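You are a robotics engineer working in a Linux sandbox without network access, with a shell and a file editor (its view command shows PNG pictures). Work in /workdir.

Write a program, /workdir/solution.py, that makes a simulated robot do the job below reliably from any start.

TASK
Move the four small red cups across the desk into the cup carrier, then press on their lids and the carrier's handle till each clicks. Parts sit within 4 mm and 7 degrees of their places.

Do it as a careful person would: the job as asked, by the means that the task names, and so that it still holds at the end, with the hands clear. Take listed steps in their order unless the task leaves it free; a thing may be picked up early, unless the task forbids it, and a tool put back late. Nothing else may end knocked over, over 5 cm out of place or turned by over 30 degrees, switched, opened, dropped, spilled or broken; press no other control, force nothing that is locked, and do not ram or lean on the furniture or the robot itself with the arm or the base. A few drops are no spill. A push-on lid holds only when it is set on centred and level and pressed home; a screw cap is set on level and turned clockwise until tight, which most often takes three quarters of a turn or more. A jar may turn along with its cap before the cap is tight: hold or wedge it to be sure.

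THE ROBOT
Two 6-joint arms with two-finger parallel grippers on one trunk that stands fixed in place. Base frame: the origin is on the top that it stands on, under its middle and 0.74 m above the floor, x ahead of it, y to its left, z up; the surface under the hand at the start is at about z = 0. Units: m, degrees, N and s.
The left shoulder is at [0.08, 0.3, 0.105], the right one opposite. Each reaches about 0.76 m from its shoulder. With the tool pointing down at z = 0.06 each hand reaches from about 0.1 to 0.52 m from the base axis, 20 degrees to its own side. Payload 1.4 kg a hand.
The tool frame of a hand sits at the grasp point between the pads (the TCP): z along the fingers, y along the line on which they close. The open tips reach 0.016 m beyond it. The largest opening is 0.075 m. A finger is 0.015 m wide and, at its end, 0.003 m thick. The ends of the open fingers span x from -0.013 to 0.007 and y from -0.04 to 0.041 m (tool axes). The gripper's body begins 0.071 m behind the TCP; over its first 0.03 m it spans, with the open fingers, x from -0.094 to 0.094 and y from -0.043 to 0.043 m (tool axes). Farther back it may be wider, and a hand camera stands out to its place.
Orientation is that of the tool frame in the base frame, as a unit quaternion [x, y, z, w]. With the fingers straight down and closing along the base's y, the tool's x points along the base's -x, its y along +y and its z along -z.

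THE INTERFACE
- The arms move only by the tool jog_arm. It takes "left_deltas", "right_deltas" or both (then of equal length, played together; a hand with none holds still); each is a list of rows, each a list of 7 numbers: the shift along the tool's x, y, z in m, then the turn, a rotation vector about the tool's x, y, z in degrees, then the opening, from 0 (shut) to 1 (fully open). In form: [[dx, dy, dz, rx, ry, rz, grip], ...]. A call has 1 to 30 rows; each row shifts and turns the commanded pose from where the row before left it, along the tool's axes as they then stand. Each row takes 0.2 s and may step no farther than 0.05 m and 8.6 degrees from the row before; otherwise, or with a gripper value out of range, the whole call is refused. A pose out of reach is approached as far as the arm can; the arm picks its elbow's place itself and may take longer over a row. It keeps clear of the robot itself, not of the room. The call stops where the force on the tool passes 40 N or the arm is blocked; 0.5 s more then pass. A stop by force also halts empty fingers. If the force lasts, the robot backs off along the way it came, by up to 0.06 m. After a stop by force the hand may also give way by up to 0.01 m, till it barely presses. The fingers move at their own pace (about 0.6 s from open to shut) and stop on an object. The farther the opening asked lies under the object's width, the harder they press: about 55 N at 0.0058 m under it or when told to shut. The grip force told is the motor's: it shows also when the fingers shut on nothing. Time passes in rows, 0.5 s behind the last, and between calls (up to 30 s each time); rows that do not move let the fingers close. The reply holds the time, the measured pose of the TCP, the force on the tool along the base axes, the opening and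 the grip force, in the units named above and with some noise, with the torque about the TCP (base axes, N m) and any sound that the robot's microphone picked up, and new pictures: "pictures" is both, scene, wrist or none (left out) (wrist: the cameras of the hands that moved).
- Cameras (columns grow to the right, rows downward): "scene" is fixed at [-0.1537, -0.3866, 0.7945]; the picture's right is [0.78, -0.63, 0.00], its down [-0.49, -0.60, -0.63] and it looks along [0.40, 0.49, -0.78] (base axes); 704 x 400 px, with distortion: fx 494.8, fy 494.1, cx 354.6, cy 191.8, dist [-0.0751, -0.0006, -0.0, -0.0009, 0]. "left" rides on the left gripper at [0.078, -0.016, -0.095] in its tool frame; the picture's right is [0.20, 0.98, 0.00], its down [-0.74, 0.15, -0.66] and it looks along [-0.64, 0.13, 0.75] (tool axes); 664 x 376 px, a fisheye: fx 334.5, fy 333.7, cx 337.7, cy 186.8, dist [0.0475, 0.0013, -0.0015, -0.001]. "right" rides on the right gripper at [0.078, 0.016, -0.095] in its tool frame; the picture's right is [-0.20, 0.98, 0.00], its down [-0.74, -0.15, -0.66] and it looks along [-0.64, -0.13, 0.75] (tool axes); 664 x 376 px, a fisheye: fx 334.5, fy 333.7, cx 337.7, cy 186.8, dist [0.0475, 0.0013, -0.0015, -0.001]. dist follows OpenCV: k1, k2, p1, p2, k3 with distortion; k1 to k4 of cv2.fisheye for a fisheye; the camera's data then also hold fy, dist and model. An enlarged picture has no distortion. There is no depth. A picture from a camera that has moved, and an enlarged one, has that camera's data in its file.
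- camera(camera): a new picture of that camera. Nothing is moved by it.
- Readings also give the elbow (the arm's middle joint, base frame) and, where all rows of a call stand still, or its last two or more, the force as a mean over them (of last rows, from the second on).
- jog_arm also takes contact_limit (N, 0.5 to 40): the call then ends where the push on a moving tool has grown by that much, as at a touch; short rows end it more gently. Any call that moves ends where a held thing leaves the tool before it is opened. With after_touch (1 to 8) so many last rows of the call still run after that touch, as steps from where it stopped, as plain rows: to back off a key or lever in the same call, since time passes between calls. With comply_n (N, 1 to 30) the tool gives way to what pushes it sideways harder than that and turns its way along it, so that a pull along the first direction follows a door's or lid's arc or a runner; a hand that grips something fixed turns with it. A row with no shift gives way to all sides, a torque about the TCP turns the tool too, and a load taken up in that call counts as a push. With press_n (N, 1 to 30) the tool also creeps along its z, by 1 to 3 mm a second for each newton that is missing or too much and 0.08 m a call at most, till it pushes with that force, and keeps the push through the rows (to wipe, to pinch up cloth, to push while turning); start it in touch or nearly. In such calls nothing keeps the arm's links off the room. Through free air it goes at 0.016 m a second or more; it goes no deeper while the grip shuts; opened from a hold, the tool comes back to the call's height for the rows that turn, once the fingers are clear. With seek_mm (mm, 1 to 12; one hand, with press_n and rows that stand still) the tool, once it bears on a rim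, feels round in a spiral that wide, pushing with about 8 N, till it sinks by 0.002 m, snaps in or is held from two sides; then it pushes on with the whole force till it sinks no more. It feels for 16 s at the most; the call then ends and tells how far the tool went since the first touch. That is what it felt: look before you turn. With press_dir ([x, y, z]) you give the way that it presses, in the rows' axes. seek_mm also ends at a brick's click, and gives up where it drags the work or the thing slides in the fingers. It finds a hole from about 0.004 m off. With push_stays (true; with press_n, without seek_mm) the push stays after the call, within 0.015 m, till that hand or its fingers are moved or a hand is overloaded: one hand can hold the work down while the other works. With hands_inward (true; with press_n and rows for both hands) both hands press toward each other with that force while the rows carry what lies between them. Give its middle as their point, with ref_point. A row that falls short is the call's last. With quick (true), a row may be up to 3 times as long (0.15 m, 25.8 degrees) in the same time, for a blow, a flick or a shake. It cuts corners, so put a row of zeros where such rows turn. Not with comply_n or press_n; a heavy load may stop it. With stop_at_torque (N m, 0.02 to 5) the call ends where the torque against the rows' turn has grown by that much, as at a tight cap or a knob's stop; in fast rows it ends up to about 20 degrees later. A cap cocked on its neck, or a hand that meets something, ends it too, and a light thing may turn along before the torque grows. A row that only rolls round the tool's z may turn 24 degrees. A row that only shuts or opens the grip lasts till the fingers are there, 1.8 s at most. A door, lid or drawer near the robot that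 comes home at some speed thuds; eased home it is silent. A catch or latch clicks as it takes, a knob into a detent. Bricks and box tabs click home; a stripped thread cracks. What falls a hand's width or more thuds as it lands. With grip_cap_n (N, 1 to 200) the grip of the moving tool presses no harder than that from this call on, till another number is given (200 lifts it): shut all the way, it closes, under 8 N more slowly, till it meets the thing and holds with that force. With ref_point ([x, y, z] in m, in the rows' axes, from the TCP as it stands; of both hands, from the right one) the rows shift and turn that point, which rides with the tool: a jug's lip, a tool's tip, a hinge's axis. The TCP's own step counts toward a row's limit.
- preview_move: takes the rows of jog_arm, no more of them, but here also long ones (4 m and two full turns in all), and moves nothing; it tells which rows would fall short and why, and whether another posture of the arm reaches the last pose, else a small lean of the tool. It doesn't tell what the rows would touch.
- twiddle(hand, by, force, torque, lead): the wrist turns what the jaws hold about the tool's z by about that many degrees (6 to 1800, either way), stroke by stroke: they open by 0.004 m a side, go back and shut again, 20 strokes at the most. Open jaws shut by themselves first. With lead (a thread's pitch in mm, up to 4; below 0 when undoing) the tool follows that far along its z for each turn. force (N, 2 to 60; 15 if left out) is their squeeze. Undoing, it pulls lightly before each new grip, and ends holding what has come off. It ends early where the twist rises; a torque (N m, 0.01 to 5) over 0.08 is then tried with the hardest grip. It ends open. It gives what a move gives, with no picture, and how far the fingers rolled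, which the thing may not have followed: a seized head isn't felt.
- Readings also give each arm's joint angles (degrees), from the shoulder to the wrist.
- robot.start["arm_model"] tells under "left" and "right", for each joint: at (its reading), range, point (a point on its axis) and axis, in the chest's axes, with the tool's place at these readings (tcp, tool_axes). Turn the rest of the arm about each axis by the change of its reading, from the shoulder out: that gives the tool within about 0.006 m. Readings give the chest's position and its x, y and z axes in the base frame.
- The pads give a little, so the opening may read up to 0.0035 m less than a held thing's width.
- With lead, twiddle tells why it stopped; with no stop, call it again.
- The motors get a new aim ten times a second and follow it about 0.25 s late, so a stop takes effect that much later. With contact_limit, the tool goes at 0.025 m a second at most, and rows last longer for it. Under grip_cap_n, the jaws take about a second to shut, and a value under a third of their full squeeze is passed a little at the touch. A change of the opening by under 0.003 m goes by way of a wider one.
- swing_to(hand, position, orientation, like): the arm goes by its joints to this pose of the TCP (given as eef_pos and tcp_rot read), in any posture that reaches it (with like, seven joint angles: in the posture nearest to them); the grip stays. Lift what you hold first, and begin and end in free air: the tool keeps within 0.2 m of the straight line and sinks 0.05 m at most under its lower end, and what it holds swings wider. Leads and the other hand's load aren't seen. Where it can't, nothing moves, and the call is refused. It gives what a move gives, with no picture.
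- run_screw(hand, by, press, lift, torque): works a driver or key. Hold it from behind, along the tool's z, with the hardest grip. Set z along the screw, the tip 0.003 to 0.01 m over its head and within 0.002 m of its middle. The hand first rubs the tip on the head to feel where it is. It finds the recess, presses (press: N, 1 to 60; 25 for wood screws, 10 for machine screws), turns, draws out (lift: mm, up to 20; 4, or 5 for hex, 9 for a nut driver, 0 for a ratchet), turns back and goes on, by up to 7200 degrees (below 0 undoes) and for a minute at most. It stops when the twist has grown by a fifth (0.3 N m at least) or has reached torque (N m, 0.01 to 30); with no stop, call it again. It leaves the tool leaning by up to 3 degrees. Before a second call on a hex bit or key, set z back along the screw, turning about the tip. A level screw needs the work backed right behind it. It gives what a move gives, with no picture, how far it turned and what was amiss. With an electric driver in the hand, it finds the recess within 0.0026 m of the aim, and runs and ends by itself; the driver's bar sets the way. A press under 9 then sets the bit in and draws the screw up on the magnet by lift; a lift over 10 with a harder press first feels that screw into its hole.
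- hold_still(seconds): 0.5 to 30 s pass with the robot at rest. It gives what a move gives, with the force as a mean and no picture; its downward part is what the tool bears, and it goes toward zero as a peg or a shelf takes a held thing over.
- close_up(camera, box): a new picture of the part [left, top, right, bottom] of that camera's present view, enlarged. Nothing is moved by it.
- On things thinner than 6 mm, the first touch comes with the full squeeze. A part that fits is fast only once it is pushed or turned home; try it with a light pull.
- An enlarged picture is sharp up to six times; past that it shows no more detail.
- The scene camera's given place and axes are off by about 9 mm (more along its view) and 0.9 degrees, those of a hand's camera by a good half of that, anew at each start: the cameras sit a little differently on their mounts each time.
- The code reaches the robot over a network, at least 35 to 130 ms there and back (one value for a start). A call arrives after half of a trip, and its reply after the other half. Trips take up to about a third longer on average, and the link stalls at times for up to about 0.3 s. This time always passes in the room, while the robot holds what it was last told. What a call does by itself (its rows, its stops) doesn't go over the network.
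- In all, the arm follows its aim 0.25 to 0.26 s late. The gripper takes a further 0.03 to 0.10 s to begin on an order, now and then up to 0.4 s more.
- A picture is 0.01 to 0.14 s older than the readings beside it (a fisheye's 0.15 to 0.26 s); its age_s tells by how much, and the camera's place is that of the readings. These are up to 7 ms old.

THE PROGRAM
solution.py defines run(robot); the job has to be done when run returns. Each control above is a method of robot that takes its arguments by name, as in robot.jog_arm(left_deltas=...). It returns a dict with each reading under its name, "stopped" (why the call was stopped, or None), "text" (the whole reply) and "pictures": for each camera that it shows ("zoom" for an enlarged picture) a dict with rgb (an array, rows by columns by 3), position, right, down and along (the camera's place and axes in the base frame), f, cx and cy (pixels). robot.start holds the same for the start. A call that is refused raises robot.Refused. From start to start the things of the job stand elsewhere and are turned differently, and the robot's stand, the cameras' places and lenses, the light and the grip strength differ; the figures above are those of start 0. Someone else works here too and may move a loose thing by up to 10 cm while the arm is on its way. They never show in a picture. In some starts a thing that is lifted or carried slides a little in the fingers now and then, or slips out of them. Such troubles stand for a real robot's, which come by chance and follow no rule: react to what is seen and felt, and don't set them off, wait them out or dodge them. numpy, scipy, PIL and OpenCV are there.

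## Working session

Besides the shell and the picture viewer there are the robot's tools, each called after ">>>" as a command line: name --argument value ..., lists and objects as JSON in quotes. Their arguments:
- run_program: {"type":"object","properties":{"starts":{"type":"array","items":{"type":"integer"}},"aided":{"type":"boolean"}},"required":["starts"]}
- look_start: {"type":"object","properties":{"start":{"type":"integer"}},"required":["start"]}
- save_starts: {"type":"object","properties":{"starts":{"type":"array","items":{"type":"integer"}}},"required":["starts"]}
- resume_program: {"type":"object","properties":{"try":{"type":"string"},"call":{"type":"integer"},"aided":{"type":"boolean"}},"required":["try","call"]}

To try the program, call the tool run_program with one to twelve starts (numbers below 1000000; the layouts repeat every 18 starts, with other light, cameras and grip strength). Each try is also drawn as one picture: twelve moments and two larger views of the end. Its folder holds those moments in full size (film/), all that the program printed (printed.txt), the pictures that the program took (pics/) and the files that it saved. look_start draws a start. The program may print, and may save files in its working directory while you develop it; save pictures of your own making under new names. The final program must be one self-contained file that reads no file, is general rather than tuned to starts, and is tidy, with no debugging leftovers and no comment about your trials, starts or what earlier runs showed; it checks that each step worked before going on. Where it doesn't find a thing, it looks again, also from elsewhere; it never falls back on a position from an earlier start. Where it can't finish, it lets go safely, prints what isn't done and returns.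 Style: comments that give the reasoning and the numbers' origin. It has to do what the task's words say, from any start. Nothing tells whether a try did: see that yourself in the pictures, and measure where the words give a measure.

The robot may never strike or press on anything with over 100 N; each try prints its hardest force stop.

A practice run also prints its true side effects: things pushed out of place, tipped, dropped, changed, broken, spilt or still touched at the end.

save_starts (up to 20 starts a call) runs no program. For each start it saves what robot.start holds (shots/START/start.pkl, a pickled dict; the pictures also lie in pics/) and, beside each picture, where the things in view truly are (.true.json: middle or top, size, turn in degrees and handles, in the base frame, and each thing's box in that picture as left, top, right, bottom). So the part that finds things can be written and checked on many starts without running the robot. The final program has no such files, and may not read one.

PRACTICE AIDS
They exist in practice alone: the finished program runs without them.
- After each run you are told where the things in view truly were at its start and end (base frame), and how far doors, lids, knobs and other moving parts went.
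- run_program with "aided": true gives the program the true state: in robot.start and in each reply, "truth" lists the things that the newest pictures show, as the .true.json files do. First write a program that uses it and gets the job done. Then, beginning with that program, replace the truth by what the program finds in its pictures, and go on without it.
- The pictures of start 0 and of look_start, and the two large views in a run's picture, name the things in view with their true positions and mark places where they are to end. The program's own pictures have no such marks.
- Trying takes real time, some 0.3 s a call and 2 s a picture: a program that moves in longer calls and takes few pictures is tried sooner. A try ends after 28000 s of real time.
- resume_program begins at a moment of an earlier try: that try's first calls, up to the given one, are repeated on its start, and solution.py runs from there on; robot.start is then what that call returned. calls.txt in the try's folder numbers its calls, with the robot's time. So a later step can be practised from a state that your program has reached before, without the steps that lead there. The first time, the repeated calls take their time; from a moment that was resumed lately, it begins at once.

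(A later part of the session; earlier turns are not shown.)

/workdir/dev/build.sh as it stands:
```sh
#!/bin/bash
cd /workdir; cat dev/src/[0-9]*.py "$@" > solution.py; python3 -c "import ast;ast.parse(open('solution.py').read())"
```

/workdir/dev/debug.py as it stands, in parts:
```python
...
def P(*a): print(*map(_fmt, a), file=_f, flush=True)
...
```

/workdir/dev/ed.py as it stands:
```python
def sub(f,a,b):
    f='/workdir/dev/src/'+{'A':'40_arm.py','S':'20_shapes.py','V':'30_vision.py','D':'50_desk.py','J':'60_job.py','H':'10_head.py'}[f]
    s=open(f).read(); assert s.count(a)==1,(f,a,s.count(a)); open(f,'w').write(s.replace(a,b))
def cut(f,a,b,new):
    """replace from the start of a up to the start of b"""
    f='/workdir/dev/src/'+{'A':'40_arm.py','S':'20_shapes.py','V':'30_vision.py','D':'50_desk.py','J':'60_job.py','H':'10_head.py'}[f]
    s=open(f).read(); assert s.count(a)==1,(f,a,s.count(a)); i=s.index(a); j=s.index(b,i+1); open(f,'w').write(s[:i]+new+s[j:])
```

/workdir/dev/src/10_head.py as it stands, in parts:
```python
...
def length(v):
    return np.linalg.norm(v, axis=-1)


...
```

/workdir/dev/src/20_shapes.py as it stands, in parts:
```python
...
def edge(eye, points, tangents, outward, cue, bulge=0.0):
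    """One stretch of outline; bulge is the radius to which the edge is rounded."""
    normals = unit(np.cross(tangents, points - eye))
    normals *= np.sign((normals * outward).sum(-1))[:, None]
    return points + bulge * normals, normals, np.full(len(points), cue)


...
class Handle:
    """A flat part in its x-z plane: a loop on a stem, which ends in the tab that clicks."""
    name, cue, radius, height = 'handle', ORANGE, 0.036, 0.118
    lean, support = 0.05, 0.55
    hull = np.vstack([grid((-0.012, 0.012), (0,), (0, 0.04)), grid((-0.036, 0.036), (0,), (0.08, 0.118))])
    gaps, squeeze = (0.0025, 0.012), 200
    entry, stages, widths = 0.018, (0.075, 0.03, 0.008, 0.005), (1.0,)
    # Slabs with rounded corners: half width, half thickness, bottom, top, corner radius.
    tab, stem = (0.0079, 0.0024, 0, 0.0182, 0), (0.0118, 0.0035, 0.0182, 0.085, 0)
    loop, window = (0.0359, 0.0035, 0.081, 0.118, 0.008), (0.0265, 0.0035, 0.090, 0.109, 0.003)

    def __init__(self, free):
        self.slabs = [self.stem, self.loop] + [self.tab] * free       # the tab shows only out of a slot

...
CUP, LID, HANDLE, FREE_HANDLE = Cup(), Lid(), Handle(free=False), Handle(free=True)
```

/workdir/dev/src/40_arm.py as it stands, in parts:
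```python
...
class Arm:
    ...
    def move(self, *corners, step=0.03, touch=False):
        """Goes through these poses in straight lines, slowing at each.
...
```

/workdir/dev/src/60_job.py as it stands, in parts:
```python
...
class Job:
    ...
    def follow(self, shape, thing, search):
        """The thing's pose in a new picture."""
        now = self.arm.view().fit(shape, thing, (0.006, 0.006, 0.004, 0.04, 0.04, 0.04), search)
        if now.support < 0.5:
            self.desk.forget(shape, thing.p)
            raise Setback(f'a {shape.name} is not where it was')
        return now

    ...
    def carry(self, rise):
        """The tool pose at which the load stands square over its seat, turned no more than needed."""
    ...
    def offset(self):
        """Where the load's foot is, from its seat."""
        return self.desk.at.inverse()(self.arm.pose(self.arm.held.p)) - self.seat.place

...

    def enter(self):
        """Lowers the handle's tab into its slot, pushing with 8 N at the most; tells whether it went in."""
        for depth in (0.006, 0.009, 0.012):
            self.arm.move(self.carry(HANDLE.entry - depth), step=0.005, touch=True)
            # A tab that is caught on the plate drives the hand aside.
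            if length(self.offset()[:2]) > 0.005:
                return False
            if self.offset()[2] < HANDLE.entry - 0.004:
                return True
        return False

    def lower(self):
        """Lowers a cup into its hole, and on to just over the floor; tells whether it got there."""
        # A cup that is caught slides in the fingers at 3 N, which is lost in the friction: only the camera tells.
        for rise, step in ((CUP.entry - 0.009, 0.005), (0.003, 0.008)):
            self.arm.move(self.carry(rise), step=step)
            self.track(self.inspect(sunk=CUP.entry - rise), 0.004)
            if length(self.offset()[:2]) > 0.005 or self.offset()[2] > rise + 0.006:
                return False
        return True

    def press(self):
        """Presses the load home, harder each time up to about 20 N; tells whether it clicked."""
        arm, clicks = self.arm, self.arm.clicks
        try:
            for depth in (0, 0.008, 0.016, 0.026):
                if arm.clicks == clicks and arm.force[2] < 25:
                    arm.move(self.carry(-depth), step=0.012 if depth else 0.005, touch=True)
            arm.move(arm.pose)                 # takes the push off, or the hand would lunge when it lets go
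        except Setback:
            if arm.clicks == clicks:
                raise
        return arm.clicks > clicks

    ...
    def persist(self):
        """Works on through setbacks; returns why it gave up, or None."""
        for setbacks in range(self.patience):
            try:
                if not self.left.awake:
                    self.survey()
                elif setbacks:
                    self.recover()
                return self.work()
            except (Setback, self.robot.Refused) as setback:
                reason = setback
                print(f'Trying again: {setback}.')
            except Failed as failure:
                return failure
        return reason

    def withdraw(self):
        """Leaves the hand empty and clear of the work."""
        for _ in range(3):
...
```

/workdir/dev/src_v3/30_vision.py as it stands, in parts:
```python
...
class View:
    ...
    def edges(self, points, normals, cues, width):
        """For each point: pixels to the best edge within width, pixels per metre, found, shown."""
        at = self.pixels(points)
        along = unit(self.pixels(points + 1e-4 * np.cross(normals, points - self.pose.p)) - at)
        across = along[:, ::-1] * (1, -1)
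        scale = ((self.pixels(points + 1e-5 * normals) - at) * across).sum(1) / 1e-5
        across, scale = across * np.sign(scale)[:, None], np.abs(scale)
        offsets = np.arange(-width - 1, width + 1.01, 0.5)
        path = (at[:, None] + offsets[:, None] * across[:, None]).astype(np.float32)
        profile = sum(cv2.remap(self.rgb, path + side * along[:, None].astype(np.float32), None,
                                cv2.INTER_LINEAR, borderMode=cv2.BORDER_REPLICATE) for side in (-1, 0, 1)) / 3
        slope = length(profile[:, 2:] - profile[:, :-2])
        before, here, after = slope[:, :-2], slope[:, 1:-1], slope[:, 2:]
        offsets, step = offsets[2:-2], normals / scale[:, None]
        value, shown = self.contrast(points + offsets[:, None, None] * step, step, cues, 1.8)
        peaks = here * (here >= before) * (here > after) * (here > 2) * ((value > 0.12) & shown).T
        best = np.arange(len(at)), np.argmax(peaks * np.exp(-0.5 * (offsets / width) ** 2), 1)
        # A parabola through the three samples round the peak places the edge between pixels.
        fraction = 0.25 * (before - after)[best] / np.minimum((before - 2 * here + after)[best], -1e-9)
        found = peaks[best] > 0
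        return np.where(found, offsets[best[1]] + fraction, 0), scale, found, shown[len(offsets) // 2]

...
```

View /workdir/dev/a.png

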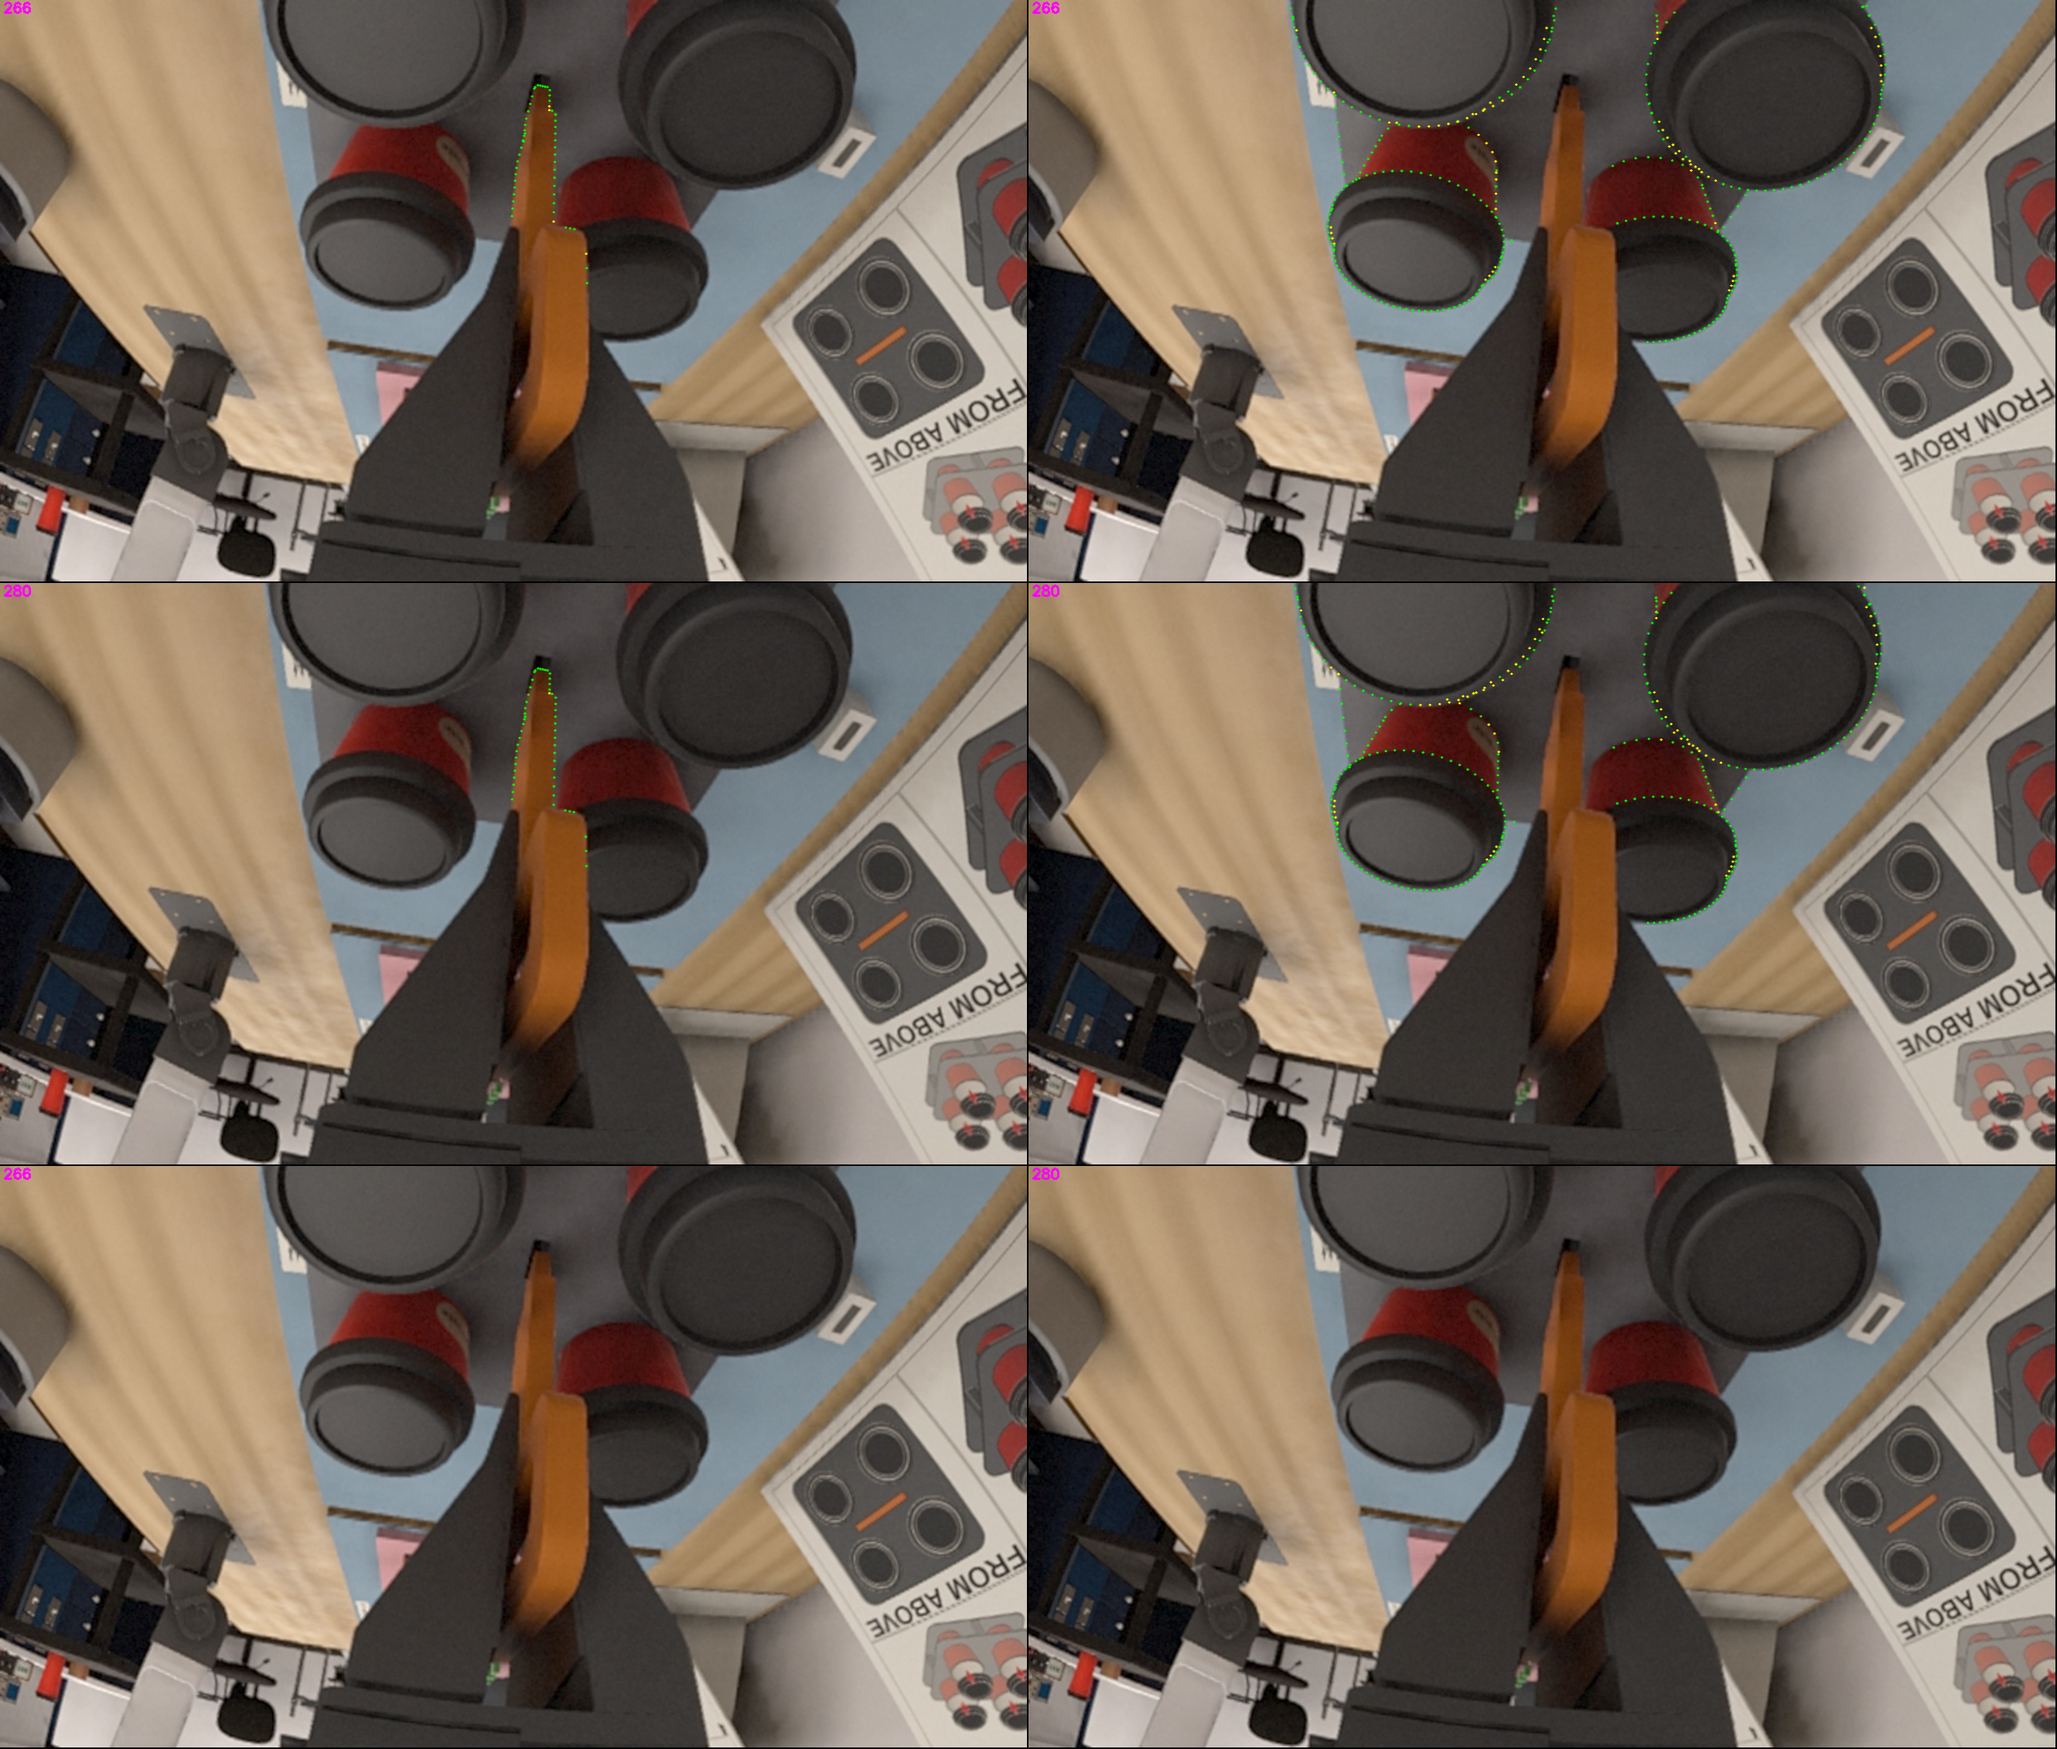

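```bash
cd /workdir/dev; grep -h "grip_cap_n=30" ../runs/02[12]_*/log.txt | sed 's/.*gap//' | awk '{print $2}' | sort -n | tr '\n' ' '; echo; grep -h "grip_cap_n=6" ../runs/02[12]_*/log.txt | sed 's/.*gap//' | awk '$1<55&&$1>40{print $1"/"$2}' | tr '\n' ' '; cat ed.py; cat ../runs/022_start21/calls.txt | sed -n 278,286p | cut -c1-200
```

```text
25N 26N 26N 26N 26N 26N 26N 26N 26N 26N 27N 27N 27N 27N 27N 27N 27N 27N 27N 28N 28N 28N 28N 28N 28N 28N 28N 28N 28N 29N 29N 29N 29N 29N 29N 30N 30N 30N 30N 31N 31N 31N 31N 31N 32N 32N 32N 
51.3/5N 51.2/4N 50.7/7N 50.7/7N 50.1/7N 50.1/6N 49.3/8N 49.3/9N 49.7/8N 49.7/8N 49.0/8N 49.3/8N 49.3/8N 49.3/8N 52.2/4N 52.2/5N 49.7/6N 49.7/6N 48.8/7N 49.0/8N 50.2/6N 50.2/5N 49.8/8N 49.8/8N 50.3/6N 50.3/7N 47.2/1N 48.4/10N 48.6/9N 48.7/9N 51.1/5N 51.1/5N 46.8/9N 48.3/10N 49.0/10N 49.0/10N 49.1/8N 49.3/9N 48.9/7N 49.0/7N 50.5/6N 50.5/7N 51.2/5N 51.2/5N 50.4/4N 50.4/5N 48.8/8N 48.8/8N 50.2/8N 50.2/8N 51.5/5N 51.3/4N 47.3/1N 49.0/10N 50.2/8N 50.2/9N 48.5/22N 49.0/10N 49.6/8N 49.6/8N 47.7/17N 48.7/9N 49.1/8N 49.3/9N 52.3/4N 52.1/4N 52.1/4N 52.1/4N 50.1/7N 50.4/7N 49.8/8N 49.8/8N 51.0/5N 51.0/4N 49.1/18N 49.1/9N 50.2/6N 50.2/6N 52.3/4N 52.5/3N 47.9/4N 48.7/10N 47.7/0N 48.6/9N 49.4/8N 49.8/9N 52.0/4N 52.0/4N 49.4/8N 49.4/8N 52.4/4N 52.4/4N 48.9/8N 48.9/9N 49.4/18N 49.7/8N 49.1/4N 49.4/10N 49.1/8N 49.3/8N 48.3/4N 49.1/9N 48.3/7N 49.3/8N 52.5/4N 52.5/4N 49.9/7N 50.0/7N 51.8/4N 51.8/5N 52.2/5N 52.2/4N 49.1/8N 49.1/8N def sub(f,a,b):
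    f='/workdir/dev/src/'+{'A':'40_arm.py','S':'20_shapes.py','V':'30_vision.py','D':'50_desk.py','J':'60_job.py','H':'10_head.py'}[f]
    s=open(f).read(); assert s.count(a)==1,(f,a,s.count(a)); open(f,'w').write(s.replace(a,b))
def cut(f,a,b,new):
    """replace from the start of a up to the start of b"""
    f='/workdir/dev/src/'+{'A':'40_arm.py','S':'20_shapes.py','V':'30_vision.py','D':'50_desk.py','J':'60_job.py','H':'10_head.py'}[f]
    s=open(f).read(); assert s.count(a)==1,(f,a,s.count(a)); i=s.index(a); j=s.index(b,i+1); open(f,'w').write(s[:i]+new+s[j:])
278 424.5 s camera
279 427.2 s jog_arm
280 428.6 s jog_arm
281 428.6 s camera
282 434.3 s jog_arm
283 435.5 s jog_arm
284 437.1 s jog_arm
285 437.1 s camera
286 440.4 s jog_arm
```

```bash
cd /workdir/dev; cp -r src src_v4; cat > e1.py <<'EOF'
from ed import *
sub('S',"""    normals *= np.sign((normals * outward).sum(-1))[:, None]
""","""    normals *= np.copysign(1, (normals * outward).sum(-1))[:, None]
""")
sub('V',"across, scale = across * np.sign(scale)[:, None], np.abs(scale)","across, scale = across * np.sign(scale)[:, None], np.maximum(np.abs(scale), 1)")
sub('S',"gaps, squeeze = (0.0025, 0.012), 200","gaps, squeeze = (0.0025, 0.012), 45")
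sub('J',"        if now.support < 0.5:\n","        if now.support < 0.7 * shape.support:\n")
cut('J',"    def enter(self):","    def lower(self):",'''    def astray(self):
        """Whether the load has been driven aside, as it is where it rides on the edge of its seat."""
        return length(self.offset()[:2]) > 0.005

    def enter(self):
        """Lowers the handle's tab into its slot, pushing with 10 N at the most; tells whether it went in."""
        for depth in (0.006, 0.009, 0.012, 0.016):
            self.arm.move(self.carry(HANDLE.entry - depth), step=0.005, touch=True)
            if self.astray() or self.offset()[2] < HANDLE.entry - 0.005:
                return not self.astray()
        return False

''')
sub('J',"if length(self.offset()[:2]) > 0.005 or self.offset()[2] > rise + 0.006:","if self.astray() or self.offset()[2] > rise + 0.007:")
sub('J',"if arm.clicks == clicks and arm.force[2] < 25:","if arm.clicks == clicks and arm.force[2] < 25 and not self.astray():")
sub('J',"""            except (Setback, self.robot.Refused) as setback:
                reason = setback
                print(f'Trying again: {setback}.')
            except Failed as failure:
                return failure
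""","""            except Failed as failure:
                return failure
            except Exception as setback:       # a refused call or a fit that breaks down is a setback too
                reason = setback
                print(f'Trying again: {setback}.')
""")
sub('J',"""            except (Setback, self.robot.Refused) as setback:
                print(f'While""","""            except Exception as setback:
                print(f'While""")
EOF
python3 e1.py; cat >> debug.py <<'EOF'
_print = print
def print(*a, **k):
    e = _sys.exc_info()[1]
    if e is not None and not isinstance(e, Setback): P('!! EXC', *[l.strip() for l in _tb.format_exc().splitlines() if not l.startswith('    ')][-5:])
    _print(*a, **k)
EOF
./build.sh dev/debug.py; grep -h "move<press" ../runs/02[012]_*/log.txt | grep snap | sed 's/.*F/F/' | cut -c1-150 | awk '{print $2,$4,$NF}' | tr '\n' ';'
```

```text
[0.2,1.9,4.5] 61.2 [-0.0,0.3,1.8];[-0.3,2.0,5.1] 60.6 [0.2,1.5,0.5];[-0.3,-4.0,11.3] 61.4 [0.0,0.2,-1.6];[2.7,-3.0,8.0] 60.4 [-2.1,-0.3,-0.8];[-0.4,-0.1,8.0] 6.3 [1.1,1.7,-0.8];[6.5,4.3,3.8] 61.2 [0.9,-0.5,-0.1];[4.9,4.8,4.6] 60.5 [1.3,0.1,-1.5];[3.9,-2.1,10.5] 60.5 [0.0,0.4,-0.9];[-0.5,-1.9,8.8] 60.7 [-1.5,0.2,-1.7];[1.3,0.6,6.6] 6.4 [-1.3,0.0,-3.3];[4.9,-2.1,10.9] 60.7 [-0.7,1.0,-0.5];[3.2,0.5,10.0] 61.2 [-0.9,0.9,-0.8];[0.1,-0.3,3.2] 60.2 [0.4,0.6,0.3];[0.2,-2.8,9.8] 60.5 [-0.8,0.3,-0.2];[2.1,-1.4,8.6] 6.2 [0.5,1.0,-0.6];[3.0,-2.0,10.9] 60.8 [-0.6,1.2,0.3];[0.6,-3.3,10.3] 61.3 [-2.0,0.9,-1.1];[6.3,6.8,5.8] 60.5 [0.5,0.6,0.4];[2.1,-0.9,7.8] 60.5 [-1.1,0.0,0.3];[1.8,-1.2,11.4] 60.5 [-1.1,-0.2,-0.6];[3.5,-4.4,10.3] 60.1 [-1.1,0.4,-1.3];[2.9,-1.8,10.4] 6.4 [-2.3,1.7,-0.1];[3.1,-1.5,10.0] 60.6 [-0.3,-0.2,-0.3];[0.2,-2.7,10.4] 61.4 [-0.5,-0.9,-0.7];[3.1,4.3,6.0] 61.4 [-0.5,0.7,-0.9];[2.5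,-2.3,9.0] 61.0 [-1.2,-0.3,0.2];[2.2,-4.3,7.3] 6.1 [0.4,-0.7,-1.0];[3.1,7.8,5.4] 61.2 [0.2,0.2,0.6];[2.1,-2.0,8.5] 60.5 [-0.1,0.9,-0.3];[0.5,1.6,5.1] 60.8 [-0.1,0.4,0.4];[4.3,-5.0,10.2] 61.2 [0.0,0.4,-1.1];[1.6,-1.8,7.3] 6.2 [0.2,1.2,-1.6];[0.9,3.0,9.1] 61.3 [0.0,-0.5,-1.3];[5.4,5.9,8.7] 60.2 [-0.1,-0.3,-1.0];[-0.8,-1.2,4.3] 60.3 [0.2,-1.4,0.5];[2.7,-2.8,9.3] 61.0 [0.0,-1.4,-0.9];[2.4,0.9,16.4] 6.2 [-5.2,-2.7,-5.3];[2.1,5.7,9.6] 60.0 [0.5,-0.6,-1.9];[0.6,1.8,7.8] 60.2 [0.3,-0.2,-0.7];[3.3,4.9,11.1] 60.0 [2.6,-0.7,-0.3];[4.2,-3.7,9.8] 60.8 [0.7,-2.3,-0.5];[3.6,-1.5,9.6] 6.8 [0.7,-0.7,1.3];[3.5,-0.9,9.9] 61.4 [-0.0,-0.7,-0.7];[1.4,-2.7,11.9] 60.5 [-0.1,-1.1,-0.8];[0.3,-0.1,5.5] 60.4 [0.0,-0.4,-1.6];[1.1,-1.1,9.8] 60.5 [0.1,-0.2,-0.8];[-0.7,5.0,7.3] 6.8 [-1.7,-0.7,-1.1];[5.8,7.4,2.3] 61.1 [1.2,-0.3,1.2];[3.0,-3.1,9.4] 60.9 [-0.3,0.3,-1.4];[0.6,0.5,8.8] 60.5 [-1.1,0.7,-1.1];[2.5,-1.0,7.7] 60.9 [-0.0,1.3,-1.4];[0.4,-1.9,6.6] 6.5 [2.4,1.7,0.0];[2.0,4.0,11.1] 60.5 [0.7,-0.2,-0.7];[4.4,5.7,6.3] 60.8 [1.0,-0.1,-0.5];[-1.2,-0.4,4.0] 61.3 [0.9,0.4,0.1];[-0.8,-2.3,6.7] 60.5 [-1.9,-0.5,-2.9];[0.4,0.6,5.0] 6.4 [2.2,-1.3,-2.4];[-0.6,2.1,8.0] 61.1 [1.0,-0.5,-0.7];[-0.3,0.4,7.2] 60.7 [1.0,0.4,0.1];[4.0,-0.8,9.9] 60.9 [-0.4,0.9,-1.1];[2.6,-0.6,7.5] 60.3 [-1.0,0.4,-0.1];[3.0,-2.5,11.0] 6.3 [1.1,1.3,0.3];[3.0,4.0,12.2] 61.1 [0.7,-0.7,-0.7];[1.3,-1.1,13.4] 60.8 [-2.0,-1.2,-0.9];[0.0,2.9,7.4] 60.2 [0.4,-0.1,-1.6];[2.6,-3.4,8.9] 60.5 [0.6,0.2,-0.2];[3.1,-0.4,10.6] 60.2 [0.4,-0.2,-1.0];[5.1,-2.5,8.7] 60.2 [-0.2,0.2,-0.9];[2.3,-0.2,7.8] 6.5 [0.0,-1.4,-1.9];[2.2,-2.1,9.8] 60.5 [-0.8,0.1,-1.2];[1.5,2.6,8.2] 61.2 [0.5,0.0,-1.4];[3.7,0.8,10.2] 60.7 [-0.6,0.1,-0.2];[3.4,-0.5,11.0] 60.5 [0.5,1.2,-0.9];[6.6,-3.8,7.9] 61.2 [0.2,1.1,-1.0];[0.3,-2.5,7.3] 6.5 [-0.8,0.2,-3.1];
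```

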